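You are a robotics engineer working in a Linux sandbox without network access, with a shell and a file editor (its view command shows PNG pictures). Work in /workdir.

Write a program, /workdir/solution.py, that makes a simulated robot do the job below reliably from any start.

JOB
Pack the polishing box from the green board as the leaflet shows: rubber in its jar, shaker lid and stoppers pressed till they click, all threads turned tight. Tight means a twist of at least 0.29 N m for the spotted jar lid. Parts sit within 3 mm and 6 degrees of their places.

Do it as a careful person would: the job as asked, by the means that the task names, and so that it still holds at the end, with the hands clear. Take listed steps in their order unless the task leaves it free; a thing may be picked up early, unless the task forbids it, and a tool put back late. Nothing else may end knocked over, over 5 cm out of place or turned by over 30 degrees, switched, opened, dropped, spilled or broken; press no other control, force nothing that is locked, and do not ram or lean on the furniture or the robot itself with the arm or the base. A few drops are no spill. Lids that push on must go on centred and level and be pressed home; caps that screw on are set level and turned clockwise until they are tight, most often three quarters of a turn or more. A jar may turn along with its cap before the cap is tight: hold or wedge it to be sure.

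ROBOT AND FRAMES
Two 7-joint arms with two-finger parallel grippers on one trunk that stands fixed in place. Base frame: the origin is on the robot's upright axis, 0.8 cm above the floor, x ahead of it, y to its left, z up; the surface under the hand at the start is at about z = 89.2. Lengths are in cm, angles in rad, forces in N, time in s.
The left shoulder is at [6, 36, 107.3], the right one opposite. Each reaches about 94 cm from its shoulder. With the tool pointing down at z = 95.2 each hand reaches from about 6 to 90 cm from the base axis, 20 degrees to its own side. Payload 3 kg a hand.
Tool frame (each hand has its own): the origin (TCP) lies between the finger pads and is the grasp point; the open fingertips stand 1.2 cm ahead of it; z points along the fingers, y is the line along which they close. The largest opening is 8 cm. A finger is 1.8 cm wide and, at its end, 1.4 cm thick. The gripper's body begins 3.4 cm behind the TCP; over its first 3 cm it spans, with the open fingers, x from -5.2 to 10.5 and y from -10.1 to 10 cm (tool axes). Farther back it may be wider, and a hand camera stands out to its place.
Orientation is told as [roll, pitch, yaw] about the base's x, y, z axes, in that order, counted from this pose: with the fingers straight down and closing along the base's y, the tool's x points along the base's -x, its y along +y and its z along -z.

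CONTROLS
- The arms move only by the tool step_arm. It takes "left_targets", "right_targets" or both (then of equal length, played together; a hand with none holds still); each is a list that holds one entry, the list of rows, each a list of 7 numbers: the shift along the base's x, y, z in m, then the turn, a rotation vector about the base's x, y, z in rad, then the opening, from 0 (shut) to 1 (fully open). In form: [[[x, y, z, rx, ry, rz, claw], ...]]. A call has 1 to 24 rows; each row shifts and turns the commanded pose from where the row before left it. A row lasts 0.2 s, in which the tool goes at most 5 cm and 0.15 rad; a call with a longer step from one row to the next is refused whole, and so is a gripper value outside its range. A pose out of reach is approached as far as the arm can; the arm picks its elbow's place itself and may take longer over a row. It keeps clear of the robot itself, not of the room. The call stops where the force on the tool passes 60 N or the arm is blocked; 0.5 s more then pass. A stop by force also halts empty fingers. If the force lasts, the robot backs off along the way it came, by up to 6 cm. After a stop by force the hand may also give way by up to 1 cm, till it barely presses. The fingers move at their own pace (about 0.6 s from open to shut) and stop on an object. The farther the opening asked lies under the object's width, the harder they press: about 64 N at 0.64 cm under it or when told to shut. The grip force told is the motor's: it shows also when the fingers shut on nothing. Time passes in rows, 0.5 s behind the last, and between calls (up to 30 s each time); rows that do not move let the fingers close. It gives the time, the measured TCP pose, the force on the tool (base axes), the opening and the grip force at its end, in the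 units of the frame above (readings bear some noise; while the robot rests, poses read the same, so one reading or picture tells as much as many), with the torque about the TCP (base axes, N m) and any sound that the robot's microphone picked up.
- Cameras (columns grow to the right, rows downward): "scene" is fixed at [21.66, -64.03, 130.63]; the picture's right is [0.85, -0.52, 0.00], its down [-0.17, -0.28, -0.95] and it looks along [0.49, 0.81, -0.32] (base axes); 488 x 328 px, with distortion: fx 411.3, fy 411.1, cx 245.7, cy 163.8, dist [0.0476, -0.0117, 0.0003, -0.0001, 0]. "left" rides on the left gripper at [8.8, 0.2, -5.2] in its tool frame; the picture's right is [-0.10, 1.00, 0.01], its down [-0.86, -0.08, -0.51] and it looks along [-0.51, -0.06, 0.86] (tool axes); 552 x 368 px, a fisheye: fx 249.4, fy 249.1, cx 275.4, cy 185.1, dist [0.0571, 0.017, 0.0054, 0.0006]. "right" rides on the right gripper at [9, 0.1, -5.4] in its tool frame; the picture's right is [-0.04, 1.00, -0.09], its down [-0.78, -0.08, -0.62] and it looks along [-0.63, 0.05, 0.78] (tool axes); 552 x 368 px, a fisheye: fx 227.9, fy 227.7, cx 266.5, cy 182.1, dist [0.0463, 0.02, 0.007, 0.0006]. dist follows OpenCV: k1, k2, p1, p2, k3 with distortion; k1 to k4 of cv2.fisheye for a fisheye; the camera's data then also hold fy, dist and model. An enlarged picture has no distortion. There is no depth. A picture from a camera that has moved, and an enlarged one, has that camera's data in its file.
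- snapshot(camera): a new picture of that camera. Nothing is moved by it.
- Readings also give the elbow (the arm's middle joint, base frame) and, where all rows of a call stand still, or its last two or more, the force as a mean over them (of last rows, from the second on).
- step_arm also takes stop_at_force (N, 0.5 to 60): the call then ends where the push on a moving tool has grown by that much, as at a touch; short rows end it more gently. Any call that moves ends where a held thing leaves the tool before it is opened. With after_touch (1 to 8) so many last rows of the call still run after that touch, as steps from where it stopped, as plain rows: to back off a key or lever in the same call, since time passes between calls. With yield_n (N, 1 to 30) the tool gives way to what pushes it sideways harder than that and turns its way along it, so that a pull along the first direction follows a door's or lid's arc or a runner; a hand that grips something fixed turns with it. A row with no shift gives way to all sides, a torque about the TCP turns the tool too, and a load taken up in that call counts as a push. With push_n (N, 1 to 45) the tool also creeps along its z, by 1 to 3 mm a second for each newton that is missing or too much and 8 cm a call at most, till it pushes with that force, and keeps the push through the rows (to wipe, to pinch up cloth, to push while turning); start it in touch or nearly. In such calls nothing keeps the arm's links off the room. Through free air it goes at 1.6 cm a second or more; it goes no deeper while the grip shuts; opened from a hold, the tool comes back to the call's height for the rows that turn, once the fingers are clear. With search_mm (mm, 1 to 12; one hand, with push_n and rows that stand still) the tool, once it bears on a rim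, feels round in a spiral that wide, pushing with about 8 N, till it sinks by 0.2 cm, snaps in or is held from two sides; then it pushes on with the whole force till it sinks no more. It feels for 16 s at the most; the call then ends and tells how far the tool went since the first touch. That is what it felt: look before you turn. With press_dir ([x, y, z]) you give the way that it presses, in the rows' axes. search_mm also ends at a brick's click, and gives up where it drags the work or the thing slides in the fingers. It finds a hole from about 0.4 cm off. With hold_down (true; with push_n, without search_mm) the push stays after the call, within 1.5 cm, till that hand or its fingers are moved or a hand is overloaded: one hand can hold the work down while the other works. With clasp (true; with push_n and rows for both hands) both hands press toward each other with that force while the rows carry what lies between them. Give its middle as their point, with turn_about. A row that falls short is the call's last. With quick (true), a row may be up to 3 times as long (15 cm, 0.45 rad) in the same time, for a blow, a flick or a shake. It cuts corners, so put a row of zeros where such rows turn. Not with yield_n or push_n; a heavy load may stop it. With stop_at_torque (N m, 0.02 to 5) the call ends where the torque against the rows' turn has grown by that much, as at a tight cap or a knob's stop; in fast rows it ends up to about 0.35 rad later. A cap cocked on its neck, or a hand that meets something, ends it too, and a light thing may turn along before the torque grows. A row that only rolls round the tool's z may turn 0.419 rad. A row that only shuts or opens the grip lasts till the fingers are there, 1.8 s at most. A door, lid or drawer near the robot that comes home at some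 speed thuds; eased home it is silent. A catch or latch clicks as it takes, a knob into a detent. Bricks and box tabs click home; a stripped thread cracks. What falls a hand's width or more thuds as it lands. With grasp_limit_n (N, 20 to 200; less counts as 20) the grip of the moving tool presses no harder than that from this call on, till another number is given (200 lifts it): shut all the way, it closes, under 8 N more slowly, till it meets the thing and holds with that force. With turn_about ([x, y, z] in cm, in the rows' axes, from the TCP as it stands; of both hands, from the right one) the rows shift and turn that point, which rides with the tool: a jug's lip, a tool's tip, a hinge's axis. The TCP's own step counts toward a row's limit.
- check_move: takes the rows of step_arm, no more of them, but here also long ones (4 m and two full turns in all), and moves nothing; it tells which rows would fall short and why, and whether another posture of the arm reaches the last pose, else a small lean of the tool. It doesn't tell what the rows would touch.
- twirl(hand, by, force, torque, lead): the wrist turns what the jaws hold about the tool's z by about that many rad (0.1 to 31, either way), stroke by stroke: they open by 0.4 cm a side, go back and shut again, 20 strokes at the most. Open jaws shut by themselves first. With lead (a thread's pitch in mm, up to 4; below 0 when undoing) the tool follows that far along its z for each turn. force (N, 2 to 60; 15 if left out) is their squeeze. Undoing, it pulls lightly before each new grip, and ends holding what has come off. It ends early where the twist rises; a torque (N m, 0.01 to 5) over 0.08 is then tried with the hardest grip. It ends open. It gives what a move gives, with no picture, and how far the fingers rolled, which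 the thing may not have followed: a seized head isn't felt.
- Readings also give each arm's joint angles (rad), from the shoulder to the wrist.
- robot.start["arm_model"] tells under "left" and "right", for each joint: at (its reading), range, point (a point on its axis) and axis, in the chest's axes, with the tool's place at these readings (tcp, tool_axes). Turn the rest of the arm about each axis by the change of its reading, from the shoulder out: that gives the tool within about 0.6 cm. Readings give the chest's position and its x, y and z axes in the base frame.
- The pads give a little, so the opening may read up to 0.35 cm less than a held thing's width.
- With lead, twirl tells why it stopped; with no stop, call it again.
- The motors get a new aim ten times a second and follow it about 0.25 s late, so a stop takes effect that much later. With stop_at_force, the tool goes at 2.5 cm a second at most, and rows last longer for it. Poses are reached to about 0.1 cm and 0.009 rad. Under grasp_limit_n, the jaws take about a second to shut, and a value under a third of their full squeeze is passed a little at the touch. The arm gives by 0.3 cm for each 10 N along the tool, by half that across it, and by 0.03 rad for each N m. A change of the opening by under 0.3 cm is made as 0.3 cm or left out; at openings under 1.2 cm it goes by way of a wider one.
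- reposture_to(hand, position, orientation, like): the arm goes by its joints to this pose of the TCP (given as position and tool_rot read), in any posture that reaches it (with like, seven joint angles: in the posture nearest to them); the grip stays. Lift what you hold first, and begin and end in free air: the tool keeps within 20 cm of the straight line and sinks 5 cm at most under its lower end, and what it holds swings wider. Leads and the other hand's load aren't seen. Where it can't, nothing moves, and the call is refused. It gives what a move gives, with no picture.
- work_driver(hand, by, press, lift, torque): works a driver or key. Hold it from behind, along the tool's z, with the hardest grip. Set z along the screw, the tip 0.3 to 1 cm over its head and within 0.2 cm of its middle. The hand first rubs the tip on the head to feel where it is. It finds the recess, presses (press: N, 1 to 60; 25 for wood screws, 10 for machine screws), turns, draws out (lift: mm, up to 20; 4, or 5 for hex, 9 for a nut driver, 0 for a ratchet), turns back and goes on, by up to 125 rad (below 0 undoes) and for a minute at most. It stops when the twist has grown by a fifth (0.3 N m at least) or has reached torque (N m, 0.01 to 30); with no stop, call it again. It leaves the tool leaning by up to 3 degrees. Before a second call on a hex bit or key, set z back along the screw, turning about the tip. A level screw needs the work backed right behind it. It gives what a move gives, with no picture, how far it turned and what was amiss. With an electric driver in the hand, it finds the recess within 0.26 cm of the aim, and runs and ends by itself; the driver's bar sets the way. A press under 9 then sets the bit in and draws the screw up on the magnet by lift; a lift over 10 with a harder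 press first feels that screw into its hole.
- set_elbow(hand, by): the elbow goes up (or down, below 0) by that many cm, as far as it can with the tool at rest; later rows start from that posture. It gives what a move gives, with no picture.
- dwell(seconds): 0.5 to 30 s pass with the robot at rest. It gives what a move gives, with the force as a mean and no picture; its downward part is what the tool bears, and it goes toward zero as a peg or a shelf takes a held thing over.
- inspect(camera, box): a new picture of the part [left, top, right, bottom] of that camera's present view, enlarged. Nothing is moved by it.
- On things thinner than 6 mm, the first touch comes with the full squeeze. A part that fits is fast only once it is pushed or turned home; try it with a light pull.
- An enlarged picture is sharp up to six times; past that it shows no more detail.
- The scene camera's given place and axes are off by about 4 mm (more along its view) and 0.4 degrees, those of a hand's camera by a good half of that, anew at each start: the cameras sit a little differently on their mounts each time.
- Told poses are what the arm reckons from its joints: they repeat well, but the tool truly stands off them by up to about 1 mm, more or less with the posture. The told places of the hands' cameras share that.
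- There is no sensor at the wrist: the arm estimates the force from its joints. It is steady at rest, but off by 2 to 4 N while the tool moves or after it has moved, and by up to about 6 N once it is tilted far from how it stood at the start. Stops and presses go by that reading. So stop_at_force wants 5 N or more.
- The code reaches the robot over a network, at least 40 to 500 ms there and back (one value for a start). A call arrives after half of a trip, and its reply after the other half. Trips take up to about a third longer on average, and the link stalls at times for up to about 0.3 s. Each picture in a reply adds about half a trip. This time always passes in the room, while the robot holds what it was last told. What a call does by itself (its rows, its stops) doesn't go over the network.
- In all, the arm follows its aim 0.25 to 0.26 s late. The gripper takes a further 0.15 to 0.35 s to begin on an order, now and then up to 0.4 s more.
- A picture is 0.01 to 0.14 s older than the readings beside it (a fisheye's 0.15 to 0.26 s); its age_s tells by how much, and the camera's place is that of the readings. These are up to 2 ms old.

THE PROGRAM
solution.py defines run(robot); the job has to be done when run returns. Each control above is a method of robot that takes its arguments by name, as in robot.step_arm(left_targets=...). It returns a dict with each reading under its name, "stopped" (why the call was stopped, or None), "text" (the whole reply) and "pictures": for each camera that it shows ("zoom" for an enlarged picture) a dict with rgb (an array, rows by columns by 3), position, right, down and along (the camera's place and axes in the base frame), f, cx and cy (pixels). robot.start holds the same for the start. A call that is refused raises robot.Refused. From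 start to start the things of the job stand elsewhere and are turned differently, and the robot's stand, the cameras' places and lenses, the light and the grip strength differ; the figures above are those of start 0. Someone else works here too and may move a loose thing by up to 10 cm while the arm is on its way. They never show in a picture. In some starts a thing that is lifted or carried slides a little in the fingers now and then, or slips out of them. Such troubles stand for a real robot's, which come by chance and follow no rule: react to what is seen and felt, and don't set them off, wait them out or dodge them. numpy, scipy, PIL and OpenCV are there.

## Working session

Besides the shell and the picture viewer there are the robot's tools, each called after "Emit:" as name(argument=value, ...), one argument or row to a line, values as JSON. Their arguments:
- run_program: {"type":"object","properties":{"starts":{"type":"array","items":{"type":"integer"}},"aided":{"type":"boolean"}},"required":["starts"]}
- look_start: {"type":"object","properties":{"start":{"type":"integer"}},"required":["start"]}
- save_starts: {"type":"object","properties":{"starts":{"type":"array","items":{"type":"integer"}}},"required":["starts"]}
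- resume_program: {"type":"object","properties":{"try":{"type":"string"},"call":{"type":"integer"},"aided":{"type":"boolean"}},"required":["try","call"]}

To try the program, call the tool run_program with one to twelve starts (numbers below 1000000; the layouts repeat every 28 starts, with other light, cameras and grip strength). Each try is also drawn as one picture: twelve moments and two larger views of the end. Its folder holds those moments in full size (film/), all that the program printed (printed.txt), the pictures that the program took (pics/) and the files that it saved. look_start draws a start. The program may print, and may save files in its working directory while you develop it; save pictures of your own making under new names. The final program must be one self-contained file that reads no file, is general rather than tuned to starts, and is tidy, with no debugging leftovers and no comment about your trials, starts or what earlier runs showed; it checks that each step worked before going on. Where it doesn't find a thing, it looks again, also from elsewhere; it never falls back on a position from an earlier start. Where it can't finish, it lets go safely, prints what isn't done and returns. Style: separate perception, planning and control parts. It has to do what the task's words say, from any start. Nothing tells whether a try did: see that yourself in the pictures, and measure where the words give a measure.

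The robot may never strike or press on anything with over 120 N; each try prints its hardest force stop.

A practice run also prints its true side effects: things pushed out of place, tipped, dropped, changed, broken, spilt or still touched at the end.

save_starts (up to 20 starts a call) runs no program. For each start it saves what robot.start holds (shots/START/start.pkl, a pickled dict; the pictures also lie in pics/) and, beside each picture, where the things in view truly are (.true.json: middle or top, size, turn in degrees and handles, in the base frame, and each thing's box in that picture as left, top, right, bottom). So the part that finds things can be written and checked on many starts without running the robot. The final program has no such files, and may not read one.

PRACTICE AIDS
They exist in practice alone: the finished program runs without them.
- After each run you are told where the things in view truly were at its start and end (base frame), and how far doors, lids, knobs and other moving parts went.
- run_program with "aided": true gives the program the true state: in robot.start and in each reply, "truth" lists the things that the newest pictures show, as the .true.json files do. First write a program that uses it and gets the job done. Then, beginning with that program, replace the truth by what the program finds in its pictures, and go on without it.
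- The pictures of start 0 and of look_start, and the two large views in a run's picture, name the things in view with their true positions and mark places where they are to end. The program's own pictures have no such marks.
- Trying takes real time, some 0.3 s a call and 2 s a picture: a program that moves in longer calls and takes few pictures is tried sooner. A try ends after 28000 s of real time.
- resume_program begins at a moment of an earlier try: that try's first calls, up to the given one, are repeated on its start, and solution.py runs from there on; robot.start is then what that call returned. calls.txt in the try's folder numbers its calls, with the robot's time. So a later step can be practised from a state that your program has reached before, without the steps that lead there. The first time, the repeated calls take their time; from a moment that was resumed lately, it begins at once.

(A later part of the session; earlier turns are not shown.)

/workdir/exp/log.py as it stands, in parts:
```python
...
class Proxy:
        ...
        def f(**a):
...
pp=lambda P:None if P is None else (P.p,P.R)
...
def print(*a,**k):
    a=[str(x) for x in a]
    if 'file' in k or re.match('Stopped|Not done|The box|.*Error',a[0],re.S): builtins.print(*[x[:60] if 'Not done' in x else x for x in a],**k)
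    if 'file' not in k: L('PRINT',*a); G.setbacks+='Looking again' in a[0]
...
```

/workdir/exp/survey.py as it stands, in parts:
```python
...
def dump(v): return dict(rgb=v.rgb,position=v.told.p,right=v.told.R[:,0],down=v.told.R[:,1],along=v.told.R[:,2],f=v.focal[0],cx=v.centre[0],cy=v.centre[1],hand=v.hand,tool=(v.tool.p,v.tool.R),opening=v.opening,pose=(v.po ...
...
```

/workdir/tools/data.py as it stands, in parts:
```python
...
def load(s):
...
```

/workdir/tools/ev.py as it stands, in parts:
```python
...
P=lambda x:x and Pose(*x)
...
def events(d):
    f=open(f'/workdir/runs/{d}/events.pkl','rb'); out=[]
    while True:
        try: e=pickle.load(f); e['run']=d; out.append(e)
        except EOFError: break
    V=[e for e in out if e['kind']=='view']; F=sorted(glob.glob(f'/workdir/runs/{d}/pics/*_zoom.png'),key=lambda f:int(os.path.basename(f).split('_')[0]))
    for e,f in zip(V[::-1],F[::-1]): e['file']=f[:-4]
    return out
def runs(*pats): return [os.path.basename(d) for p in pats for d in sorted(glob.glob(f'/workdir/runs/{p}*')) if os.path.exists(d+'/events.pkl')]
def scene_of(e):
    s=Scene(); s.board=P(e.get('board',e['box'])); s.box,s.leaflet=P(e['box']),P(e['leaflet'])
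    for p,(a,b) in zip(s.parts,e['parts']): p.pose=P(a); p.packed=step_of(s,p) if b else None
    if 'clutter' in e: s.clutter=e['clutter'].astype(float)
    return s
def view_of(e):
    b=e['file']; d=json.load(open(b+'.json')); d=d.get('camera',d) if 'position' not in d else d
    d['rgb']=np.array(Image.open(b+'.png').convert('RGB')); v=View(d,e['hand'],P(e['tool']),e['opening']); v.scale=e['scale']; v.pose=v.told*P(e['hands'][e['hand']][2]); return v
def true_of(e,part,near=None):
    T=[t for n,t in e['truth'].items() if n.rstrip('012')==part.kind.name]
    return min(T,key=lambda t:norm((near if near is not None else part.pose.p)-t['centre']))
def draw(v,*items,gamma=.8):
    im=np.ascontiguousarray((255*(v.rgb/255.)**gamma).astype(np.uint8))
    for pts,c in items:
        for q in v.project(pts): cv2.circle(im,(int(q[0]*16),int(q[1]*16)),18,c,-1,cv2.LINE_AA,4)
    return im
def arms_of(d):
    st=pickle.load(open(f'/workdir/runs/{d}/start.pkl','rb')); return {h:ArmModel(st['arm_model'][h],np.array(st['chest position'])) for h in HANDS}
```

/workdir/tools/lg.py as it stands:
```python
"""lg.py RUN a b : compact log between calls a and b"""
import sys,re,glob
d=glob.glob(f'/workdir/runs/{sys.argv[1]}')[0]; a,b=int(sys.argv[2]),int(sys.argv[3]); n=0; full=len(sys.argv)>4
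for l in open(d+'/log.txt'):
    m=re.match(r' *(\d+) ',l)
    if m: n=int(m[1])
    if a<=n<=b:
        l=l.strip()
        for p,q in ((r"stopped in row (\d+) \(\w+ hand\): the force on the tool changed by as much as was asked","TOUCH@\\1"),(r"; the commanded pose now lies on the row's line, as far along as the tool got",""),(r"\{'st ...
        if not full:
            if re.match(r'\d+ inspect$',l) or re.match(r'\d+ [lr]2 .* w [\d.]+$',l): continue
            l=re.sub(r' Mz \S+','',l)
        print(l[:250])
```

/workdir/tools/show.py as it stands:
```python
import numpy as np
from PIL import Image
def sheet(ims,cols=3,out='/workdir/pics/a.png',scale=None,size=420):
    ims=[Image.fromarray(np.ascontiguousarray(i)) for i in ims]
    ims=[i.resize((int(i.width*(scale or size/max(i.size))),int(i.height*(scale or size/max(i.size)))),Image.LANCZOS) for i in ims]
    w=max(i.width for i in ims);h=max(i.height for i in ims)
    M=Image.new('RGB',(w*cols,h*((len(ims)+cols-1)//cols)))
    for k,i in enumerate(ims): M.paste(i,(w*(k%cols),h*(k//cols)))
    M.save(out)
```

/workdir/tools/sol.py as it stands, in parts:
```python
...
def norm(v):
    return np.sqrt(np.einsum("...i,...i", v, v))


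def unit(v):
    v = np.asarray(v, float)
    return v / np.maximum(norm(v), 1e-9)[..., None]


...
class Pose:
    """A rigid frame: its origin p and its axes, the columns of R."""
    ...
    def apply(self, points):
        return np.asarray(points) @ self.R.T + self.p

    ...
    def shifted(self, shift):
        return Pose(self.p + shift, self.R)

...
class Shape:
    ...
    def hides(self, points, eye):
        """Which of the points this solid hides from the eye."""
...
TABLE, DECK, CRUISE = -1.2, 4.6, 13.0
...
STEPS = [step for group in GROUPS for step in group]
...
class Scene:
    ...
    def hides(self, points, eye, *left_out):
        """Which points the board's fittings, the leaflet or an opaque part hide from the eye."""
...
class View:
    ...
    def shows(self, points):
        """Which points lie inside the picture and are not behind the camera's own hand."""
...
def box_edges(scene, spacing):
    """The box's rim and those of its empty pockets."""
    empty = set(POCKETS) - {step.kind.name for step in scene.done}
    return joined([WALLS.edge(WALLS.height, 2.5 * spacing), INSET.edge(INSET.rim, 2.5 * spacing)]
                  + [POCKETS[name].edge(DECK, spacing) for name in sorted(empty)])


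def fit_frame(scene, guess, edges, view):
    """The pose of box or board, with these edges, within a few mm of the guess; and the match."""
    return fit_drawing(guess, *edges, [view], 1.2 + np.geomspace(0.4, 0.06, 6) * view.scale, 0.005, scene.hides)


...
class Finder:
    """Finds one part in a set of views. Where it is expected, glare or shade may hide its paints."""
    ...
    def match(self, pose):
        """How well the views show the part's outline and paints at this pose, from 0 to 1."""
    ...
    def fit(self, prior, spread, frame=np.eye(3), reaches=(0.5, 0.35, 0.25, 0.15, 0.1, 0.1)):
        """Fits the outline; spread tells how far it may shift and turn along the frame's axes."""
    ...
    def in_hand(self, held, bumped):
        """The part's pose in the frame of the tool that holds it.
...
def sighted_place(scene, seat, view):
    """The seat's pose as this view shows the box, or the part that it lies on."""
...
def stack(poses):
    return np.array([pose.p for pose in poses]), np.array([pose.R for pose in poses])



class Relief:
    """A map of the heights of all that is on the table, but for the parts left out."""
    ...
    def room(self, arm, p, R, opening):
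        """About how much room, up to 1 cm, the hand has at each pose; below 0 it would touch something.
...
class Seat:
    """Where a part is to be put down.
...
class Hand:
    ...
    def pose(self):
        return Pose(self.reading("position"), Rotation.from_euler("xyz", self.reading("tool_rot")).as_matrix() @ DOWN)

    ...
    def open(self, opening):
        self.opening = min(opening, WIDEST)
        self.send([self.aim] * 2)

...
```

```bash
cd /workdir && ./py tools/lg.py 037_start113 582 632 full | cut -c1-330
```

```text
582 inspect
< locate stopper: [53.99,-24.19,91.33] tilt 90 err [-0.01,0.01,0.03] tt 92
> advance =========== [stopper of the spirit bottle,stopper of the oil bottle] call 582 t 1233 cpu 114
> run stopper: [53.99,-24.19,91.33] tilt 90 err [-0.01,0.01,0.03] tt 92 right leans [30,-60] w 2.1 at [-0.7,0,1.37] cost 3.2 to [67.79,-2.36,101.58] SEAT
584 r18 [53.89,-22.72,106.39] [-0.01,0.52,1.54] F [0,-2,0] Mz -0.21 w 5.11
585 inspect
586 r8 [53.91,-22.69,94.79] [-0.01,0.52,1.54] F [2,-2,1] Mz -0.31 w 5.11
587 inspect
588 r2 [54.03,-22.8,94.71] [0,0.52,1.54] F [1,-2,1] Mz -0.14 w 5.11
589 r14 [54.03,-22.88,92.07] [0,0.52,1.54] F [1,-2,2] Mz -0.16 w 5.11 sf
590 r3 [54.03,-22.88,92.07] [0,0.52,1.54] F [1,-2,2] Mz -0.16 w 1.93 {grasp_limit_n: 45}
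< take stopper: [53.98,-24.2,91.3] tilt 90 err [-0.02,0,0] tt 92
591 r4 [53.99,-22.89,93.52] [0,0.52,1.54] F [1,-2,-1] Mz -0.12 w 1.93   stopper1@[54,-24.2,92.8] y178 t92
592 r19 [68.04,-2.83,106.06] [0.01,-1.05,2.19] F [-2,-2,2] Mz -0.16 w 1.93   stopper1@[67.6,-2.2,104.7] y-146 t2 SW-42 ez122 q[-0.3,0.9,0.9,1.2,0.4,1.5,-1.8]
593 set_elbow [68,-2.76,106.11] SW-9 ez124 q[0.1,0.8,0.2,1.1,0.8,1.7,-2]
594 inspect
< regard stopper: [67.55,-2.14,104.79] tilt 0 err [-0.05,0.16,-0.01] tt 2 match 1.05
< sighted_place [0.07,-0.16,0]
595 r5 [68.38,-3.23,104.57] [0,-1.04,2.19] F [-2,-2,2] Mz -0.31 w 1.93   stopper1@[67.9,-2.6,103.2] y-146 t2
596 r2 [68.28,-3.12,104.58] [0,-1.04,2.19] F [-2,-2,3] Mz -0.34 w 1.93
597 inspect
< regard stopper: [67.83,-2.5,103.26] tilt 0 err [0.03,0,0.06] tt 2 match 0.98
< sighted_place [-0.17,-0.41,0]
598 r2 [68.11,-3.41,104.66] [-0.01,-1.05,2.2] F [-1,-1,1] Mz -0.21 w 1.93   stopper1@[67.7,-2.8,103.3] y-146 t2
599 inspect
< regard stopper: [67.66,-2.78,103.34] tilt 0 err [-0.04,0.02,0.04] tt 2 match 1.04
< sighted_place [-0.19,-0.44,0]
600 r2 [68.05,-3.44,104.6] [0,-1.04,2.19] F [-2,-1,2] Mz -0.36 w 1.93
> lower [68.05,-3.42,102.9]
601 r19 [68.07,-3.48,103.69] [0,-1.04,2.19] F [-2,0,3] Mz -0.18 w 1.93 sf TOUCH@9 stopper1@[67.6,-2.9,102.4] y-146 t2
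602 r4 [67.85,-3.6,103.71] [-0.01,-1.04,2.21] F [-2,0,11] Mz -0.21 w 1.93 {push_n: 12,search_mm: 3} went: [-0.21,-0.11,0] spirit bottle@[67.6,-2.5,96.4] y20 t3 stopper1@[67.4,-3,102.4] y-145 t3
< lower False left 0.81
603 r5 [67.85,-3.64,104.66] [-0.01,-1.04,2.2] F [-2,0,0] Mz -0.18 w 1.93   spirit bottle@[67.7,-2.3,96.3] y19 t0 stopper1@[67.4,-3,103.3] y-146 t3
604 inspect
< regard stopper: [67.41,-3.02,103.37] tilt 0 err [0.01,-0.02,0.07] tt 3 match 0.97
< sighted_place [0.01,-0.11,0]
605 r3 [68.24,-3.04,104.58] [0.01,-1.05,2.18] F [-2,-1,2] Mz -0.29 w 1.93   stopper1@[67.8,-2.4,103.3] y-146 t3
606 r2 [68.25,-3.13,104.57] [0,-1.05,2.2] F [-2,0,2] Mz -0.3 w 1.93
607 inspect
< regard stopper: [67.8,-2.51,103.28] tilt 0 err [0,-0.01,-0.02] tt 3 match 0.92
< sighted_place [0.04,-0.19,0]
608 r2 [68.25,-3.12,104.57] [0,-1.05,2.2] F [-2,0,2] Mz -0.32 w 1.93
609 r2 [68.37,-3.25,104.58] [0,-1.05,2.2] F [-2,0,2] Mz -0.35 w 1.93   stopper1@[67.9,-2.6,103.2] y-146 t3
610 r2 [68.25,-3.13,104.57] [0.01,-1.05,2.18] F [-2,-1,2] Mz -0.29 w 1.93   stopper1@[67.8,-2.5,103.3] y-146 t3
611 r2 [68.25,-3.25,104.58] [0,-1.04,2.2] F [-2,0,2] Mz -0.25 w 1.93
> lower [68.28,-3.18,102.87]
612 r19 [68.29,-3.23,103.68] [0,-1.04,2.2] F [-3,-1,4] Mz -0.31 w 1.93 sf TOUCH@9 stopper1@[67.8,-2.6,102.3] y-146 t3
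613 r4 [68.23,-2.93,103.67] [-0.01,-1.04,2.18] F [-3,-3,9] Mz -0.3 w 1.93 {push_n: 12,search_mm: 3} went: [-0.04,0.29,-0.01] spirit bottle@[67.8,-2.2,96.4] y20 t1 stopper1@[67.8,-2.3,102.3] y-147 t10
< lower False left 0.80
614 r5 [68.2,-2.87,104.64] [0,-1.04,2.19] F [-2,-1,1] Mz -0.33 w 1.93   spirit bottle@[67.7,-2.3,96.3] y20 t0 stopper1@[67.8,-2.2,103.3] y-146 t10
615 inspect
< regard stopper: [67.65,-2.12,103.4] tilt 11 err [-0.15,0.08,0.1] tt 10 match 1.05
< sighted_place [0.06,-0.1,0]
616 r3 [68.5,-3.41,104.36] [0,-1.23,2.19] F [-1,-1,2] Mz -0.31 w 1.93  the right wrist leant on something,up to 6 N stopper1@[67.9,-2.6,103.2] y-146 t1
617 inspect
< regard stopper: [67.82,-2.49,103.32] tilt 0 err [-0.08,0.11,0.12] tt 1 match 1.03
< sighted_place [-0.14,-0.44,0]
618 r2 [68.39,-3.69,104.27] [0,-1.23,2.19] F [-1,1,2] Mz -0.1 w 1.93   stopper1@[67.8,-2.9,103.1] y-146 t1
619 r2 [68.3,-3.7,104.38] [0,-1.23,2.19] F [-1,0,2] Mz -0.1 w 1.93
620 inspect
< regard stopper: [67.62,-2.78,103.34] tilt 0 err [-0.08,0.12,0.14] tt 1 match 1.04
< sighted_place [0.01,-0.08,0]
621 r2 [68.44,-3.41,104.29] [0,-1.23,2.19] F [-3,-2,2] Mz -0.33 w 1.93   stopper1@[67.8,-2.6,103.1] y-146 t1
622 r2 [68.44,-3.41,104.29] [0,-1.23,2.19] F [-3,-2,2] Mz -0.32 w 1.93
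623 r2 [68.55,-3.31,104.28] [0,-1.23,2.19] F [-3,-2,2] Mz -0.22 w 1.93
624 r2 [68.44,-3.4,104.4] [0,-1.23,2.19] F [-3,-1,1] Mz -0.35 w 1.93
625 inspect
< regard stopper: [67.76,-2.48,103.35] tilt 0 err [-0.04,0.12,0.15] tt 1 match 1.04
< sighted_place [-0.11,-0.4,0]
626 r2 [68.45,-3.61,104.31] [0,-1.23,2.19] F [-3,0,1] Mz -0.32 w 1.93   stopper1@[67.9,-2.8,103.1] y-146 t1
627 r2 [68.32,-3.69,104.32] [0.01,-1.23,2.18] F [-2,1,2] Mz -0.28 w 1.93   stopper1@[67.7,-2.9,103.2] y-146 t1
> lower [68.36,-3.68,102.63]
628 r19 [68.32,-3.7,103.51] [0.01,-1.23,2.18] F [-3,-1,4] Mz -0.26 w 1.93 sf TOUCH@8 stopper1@[67.7,-2.9,102.4] y-146 t1
629 r4 [68.15,-3.76,103.46] [0.01,-1.23,2.2] F [-1,0,10] Mz -0.15 w 1.91 {push_n: 12,search_mm: 3} went: [-0.18,-0.03,-0.05] spirit bottle@[67.6,-2.4,96.4] y18 t0 stopper1@[67.5,-2.9,102.4] y-144 t1
< lower False left 0.83
630 r5 [68.09,-3.8,104.42] [0.01,-1.23,2.19] F [-1,-2,1] Mz -0.23 w 1.91   stopper1@[67.5,-2.9,103.3] y-145 t1
631 inspect
< regard stopper: [67.4,-2.89,103.4] tilt 0 err [-0.1,0.01,0.1] tt 1 match 1.05
< sighted_place [-0.07,-0.16,0]
632 r2 [68.38,-3.39,104.35] [0,-1.23,2.2] F [-2,-1,2] Mz -0.22 w 1.91   stopper1@[67.8,-2.5,103.3] y-145 t1
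```

```bash
cd /workdir && grep -h "leant" runs/0{25,27,28,29,36,37}_*/log.txt | cut -c1-260; grep -l "leant" runs/0{25,27,28,29,36,37}_*/log.txt; cat > exp/st6.py <<'E'
from ev import *
d='037_start113'
EE=events(d); A=[e for e in EE if e['kind']=='advance' and e['n']==582][0]
E=[e for e in EE if e['kind']=='view' and e['n'] in (597,599,604,615,617,620)]
arms=arms_of(d); ims=[]
for e in E:
    s=scene_of(e); s.clutter=A['clutter'].astype(float); p=s.parts[e['part']]; v=view_of(e); R=Relief(s,p); st=STEPS[e['step']]
    box,m=fit_frame(s,s.box,box_edges(s,.15),v)
    print(e['n'],R.room(arms['right'],*stack([v.tool,v.tool.shifted(-1.7*Z)]),2.),(box*st.place).p-(s.box*st.place).p,m,sighted_place(s,Seat(None,step=st),v).p-(s.box*st.place).p,unit((s.box*st.place).p-v.pose.p))
    pts=box.apply(box_edges(s,.15)[0]); pts=pts[v.shows(pts)&~s.hides(pts,v.pose.p)]
    ims.append(draw(v,(pts,(0,255,0))))
sheet(ims)
E
./py exp/st6.py
```

```text
  213 469s r10 [86.9, -4.48, 93.44] [-0.32, 0.52, 2.64] F [-1.0, -1.0, 2.0] Mz 0.13 w 0.0 {'push_n': np.float64(8.4)} the right forearm leant on something, up to 15 N jar@[61.6, -12.0, 97.7] y164.0 t0 rubber@[61.6, -12.2, 97.4] y-130.0 t0 spotted jar lid@[89.4
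  214 470s r2 [87.0, -4.97, 93.79] [-0.3, 0.53, 2.64] F [0.0, -2.0, -4.0] Mz 0.11 w 0.0  the right forearm leant on something, up to 15 N spotted jar lid@[90.2, -2.8, 91.6] y97.0 t0 SW-25 ez117 q[0.1, 1.0, 0.4, 1.1, -0.9, 0.6, -1.9]
  616 1327s r3 [68.5, -3.41, 104.36] [0.0, -1.23, 2.19] F [-1.0, -1.0, 2.0] Mz -0.31 w 1.93  the right wrist leant on something, up to 6 N stopper1@[67.9, -2.6, 103.2] y-146.0 t1
   637 1373s r4 [68.38, -3.37, 102.46] [-0.04, -1.25, 2.24] F [-2.0, 1.0, 4.0] Mz -0.26 w 1.89 {'push_n': 12, 'search_mm': 3} the right tool went since the first touch: [-0.04, 0.02, -0.97]|the right wrist leant on something, up to 4 N|heard: snap|stopped in r
runs/025_start16/log.txt
runs/037_start113/log.txt
597 [0.95 0.32] [-0.17 -0.41 -0.  ] 0.4033668750476967 [-0.17 -0.41 -0.  ] [-0.59  0.78  0.21]
599 [0.9  0.43] [-0.19 -0.44 -0.  ] 0.40797365773358824 [-0.19 -0.44 -0.  ] [-0.57  0.8   0.21]
604 [0.97 0.42] [-0.1  -0.23 -0.  ] 0.45847050514681337 [ 0.01 -0.11 -0.  ] [-0.54  0.82  0.2 ]
615 [0.97 0.38] [-0.1  -0.26 -0.  ] 0.4451041919948739 [ 0.06 -0.1  -0.  ] [-0.59  0.78  0.21]
617 [-1.64 -2.66] [-0.14 -0.44 -0.  ] 0.4799311231387133 [-0.14 -0.44 -0.  ] [-0.55  0.73  0.4 ]
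620 [-1.61 -2.63] [-0.09 -0.27 -0.  ] 0.517325157877993 [ 0.01 -0.08 -0.  ] [-0.53  0.75  0.39]
```

View /workdir/pics/a.png

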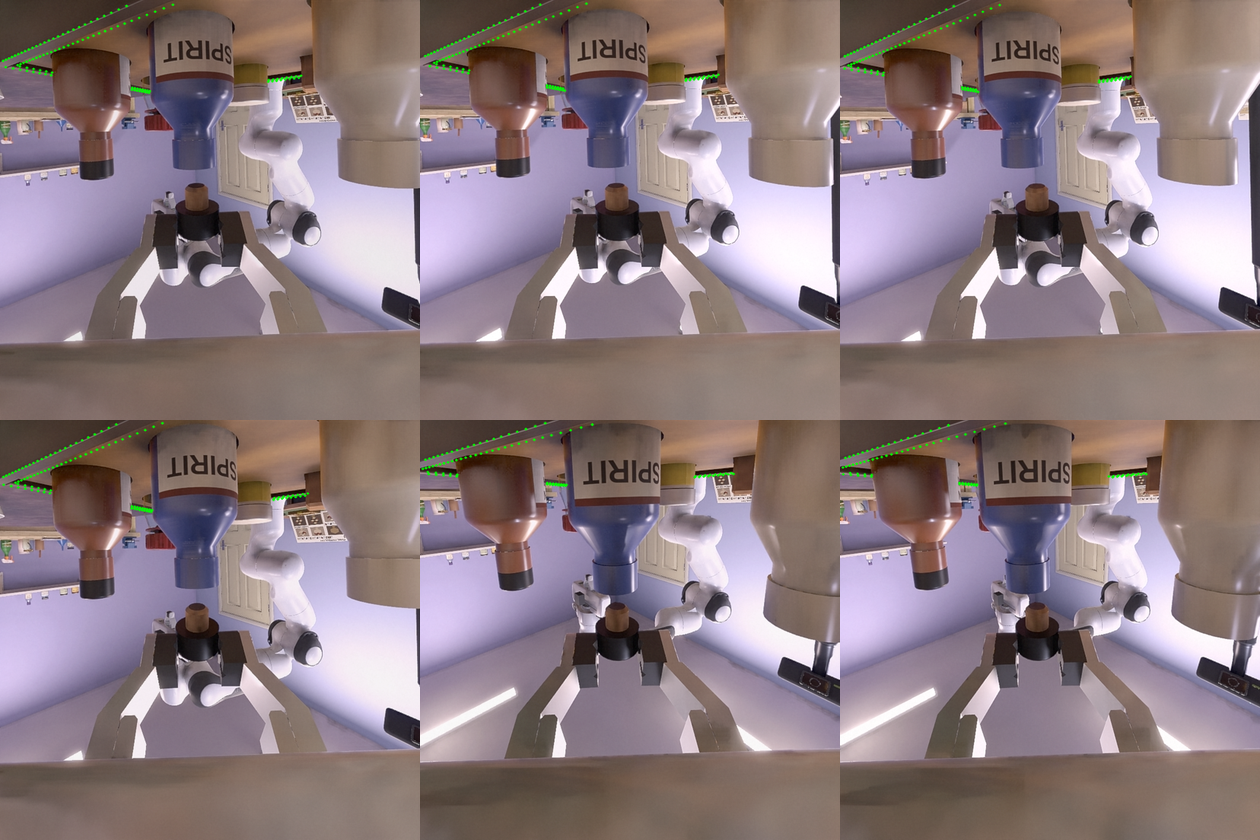

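```bash
cd /workdir && cat > exp/sp.py <<'E'
from ev import *
out=[]
for d in runs('028','029','036','037')[int(sys.argv[1])::2]:
    EE=events(d); arms=arms_of(d); cl=None
    for e in EE:
        if e['kind']=='advance': cl=e['clutter'].astype(float); R=None
        if e['kind']=='view' and 'regard' in e['stack'] and 'set_aside' not in e['stack']:
            s=scene_of(e); s.clutter=cl; p=s.parts[e['part']]; v=view_of(e)
            if e['step'] is None: continue
            st=STEPS[e['step']]; R=R or Relief(s,p)
            prior=(s.box*st.place).p; box,m=fit_frame(s,s.box,box_edges(s,.15),v); b=(box*st.place).p
            held=Finder(s,p,[v],True).in_hand(P(e['held']),False); pp=(v.tool*held).p
            t=true_of(e,p,pp); r=dict(d=d,n=e['n'],name=st.name,prior=prior,b=b,m=m,eye=v.pose.p,part=pp,tpart=np.array(t['centre']),deck=s.box.p[2]+DECK)
            r['room']=R.room(arms[e['hand']],*stack([v.tool,v.tool.shifted((prior[2]-pp[2]+st.short)*Z)]),v.opening)
            if st.host:
                h=[q for q in s.parts if q.kind is st.host][0]; f=Finder(s,h,[v],True); r['thost']=np.array(true_of(e,h)['centre'])
                for k,c in (('hp',prior),('hb',b)):
                    q=f.fit(Pose([*c[:2],h.pose.p[2]],h.pose.R),(0.08,0.08,0.01,0.001,0.001,0.001)); r[k]=q.p; r[k+'m']=f.match(q)
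            out.append(r)
pickle.dump(out,open(f'/tmp/sp{sys.argv[1]}.pkl','wb'))
E
(./py exp/sp.py 0 &) ; ./py exp/sp.py 1; sleep 20; cat > exp/sp2.py <<'E'
from ev import *
O=pickle.load(open('/tmp/sp0.pkl','rb'))+pickle.load(open('/tmp/sp1.pkl','rb'))
for nm in ('stopper','shaker lid','spotted'):
  for lo,hi in ((-9,6),(6,10),(10,14),(14,40)):
    S=[r for r in O if r['name'].startswith(nm) and lo<r['eye'][2]-r['deck']<=hi]
    if not S: continue
    print(nm,lo,hi,len(S))
    for r in S:
        r['cur']=(r['hb'] if r['hbm']>.5 else r['b']) if r['m']>.4 else (r['hp'] if r['hpm']>.5 else r['prior']); r['new']=r['hp'] if r['hpm']>.5 else r['prior']
    for k in ('prior','b','hp','cur','new'):
        e=[norm(((r[k]-r['part'])-(r['thost']-r['tpart']))[:2]) for r in S]; print('   ',k,np.percentile(e,[50,75,90,100]))
S=[r for r in O if 'thost' not in r]
for lo,hi in ((-9,4),(4,6),(6,10),(10,14),(14,40)):
    T=[r for r in S if lo<r['eye'][2]-r['deck']<=hi and r['m']>.4]
    if T: print(lo,hi,len(T),np.percentile([norm(r['b']-r['prior']) for r in T],[50,75,90,100]))
for r in sorted(O,key=lambda r:r['room'].min())[:25]: print(r['d'],r['n'],r['name'],r['room'])
E
./py exp/sp2.py
```

```text
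stopper -9 6 41
    prior [0.11 0.17 0.21 0.3 ]
    b [0.5  0.64 0.9  2.83]
    hp [0.08 0.12 0.18 0.27]
    cur [0.3  0.57 0.84 0.94]
    new [0.08 0.12 0.18 0.27]
stopper 6 10 37
    prior [0.1  0.15 0.17 0.24]
    b [0.22 0.31 0.77 1.45]
    hp [0.11 0.15 0.18 0.24]
    cur [0.17 0.28 0.55 0.87]
    new [0.11 0.15 0.18 0.24]
stopper 10 14 19
    prior [0.11 0.13 0.16 0.2 ]
    b [0.11 0.16 0.18 0.22]
    hp [0.07 0.09 0.13 0.15]
    cur [0.07 0.1  0.14 0.18]
    new [0.07 0.09 0.13 0.15]
stopper 14 40 181
    prior [0.12 0.17 0.22 7.38]
    b [0.11 0.16 0.21 7.39]
    hp [0.08 0.13 0.19 7.36]
    cur [0.09 0.13 0.18 7.39]
    new [0.08 0.14 0.19 7.36]
shaker lid 6 10 26
    prior [0.08 0.16 0.18 0.22]
    b [0.12 0.17 0.19 0.24]
    hp [0.09 0.15 0.17 0.25]
    cur [0.11 0.15 0.19 0.24]
    new [0.08 0.15 0.17 0.22]
shaker lid 10 14 34
    prior [0.08 0.13 0.16 0.24]
    b [0.09 0.13 0.15 0.22]
    hp [0.07 0.11 0.13 0.19]
    cur [0.07 0.1  0.14 0.22]
    new [0.07 0.11 0.13 0.19]
shaker lid 14 40 20
    prior [0.12 0.15 0.21 0.24]
    b [0.09 0.13 0.17 0.2 ]
    hp [0.1  0.14 0.21 0.24]
    cur [0.09 0.13 0.17 0.2 ]
    new [0.12 0.15 0.21 0.24]
spotted 6 10 2
    prior [0.1  0.11 0.11 0.11]
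    b [0.12 0.14 0.16 0.17]
    hp [0.06 0.08 0.09 0.09]
    cur [0.07 0.08 0.09 0.1 ]
    new [0.06 0.08 0.09 0.09]
spotted 10 14 41
    prior [0.1  0.14 0.18 0.31]
    b [0.1  0.13 0.16 0.31]
    hp [0.07 0.09 0.13 0.21]
    cur [0.07 0.09 0.13 0.22]
    new [0.07 0.09 0.13 0.21]
spotted 14 40 41
    prior [0.11 0.16 0.24 0.3 ]
    b [0.09 0.11 0.13 0.2 ]
    hp [0.08 0.11 0.24 0.38]
    cur [0.07 0.1  0.14 0.2 ]
    new [0.08 0.11 0.24 0.32]
-9 4 7 [0.1  0.14 0.17 0.21]
4 6 53 [0.09 0.15 0.21 0.42]
6 10 58 [0.07 0.12 0.2  0.26]
10 14 196 [0.06 0.09 0.14 0.37]
14 40 311 [0.06 0.1  0.14 0.42]
037_start113 617 stopper of the spirit bottle [-1.64 -2.51]
037_start113 625 stopper of the spirit bottle [-1.61 -2.5 ]
037_start113 620 stopper of the spirit bottle [-1.61 -2.5 ]
037_start113 635 stopper of the spirit bottle [-1.62 -2.46]
037_start113 631 stopper of the spirit bottle [-1.39 -2.31]
037_start113 106 spotted jar lid [ 0.97 -1.2 ]
029_start93 119 spotted jar lid [ 0.97 -1.19]
029_start93 117 spotted jar lid [ 0.97 -1.18]
036_start101 106 spotted jar lid [ 0.97 -1.16]
029_start87 137 spotted jar lid [ 0.97 -1.12]
029_start87 134 spotted jar lid [ 0.97 -0.88]
029_start92 112 spotted jar lid [ 0.97 -0.87]
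029_start85 116 spotted jar lid [ 0.97 -0.86]
036_start88 158 spotted jar lid [ 0.97 -0.79]
029_start94 107 spotted jar lid [ 0.97 -0.76]
037_start96 160 spotted jar lid [ 0.97 -0.75]
037_start96 158 spotted jar lid [ 0.97 -0.74]
037_start108 199 spotted jar lid [ 0.97 -0.73]
037_start115 240 spotted jar lid [ 0.97 -0.72]
037_start111 152 spotted jar lid [ 0.97 -0.69]
036_start106 155 spotted jar lid [ 0.97 -0.67]
037_start115 251 spotted jar lid [ 0.97 -0.66]
036_start104 178 spotted jar lid [ 0.97 -0.65]
036_start100 178 spotted jar lid [ 0.97 -0.62]
037_start85 112 spotted jar lid [ 0.97 -0.62]
```

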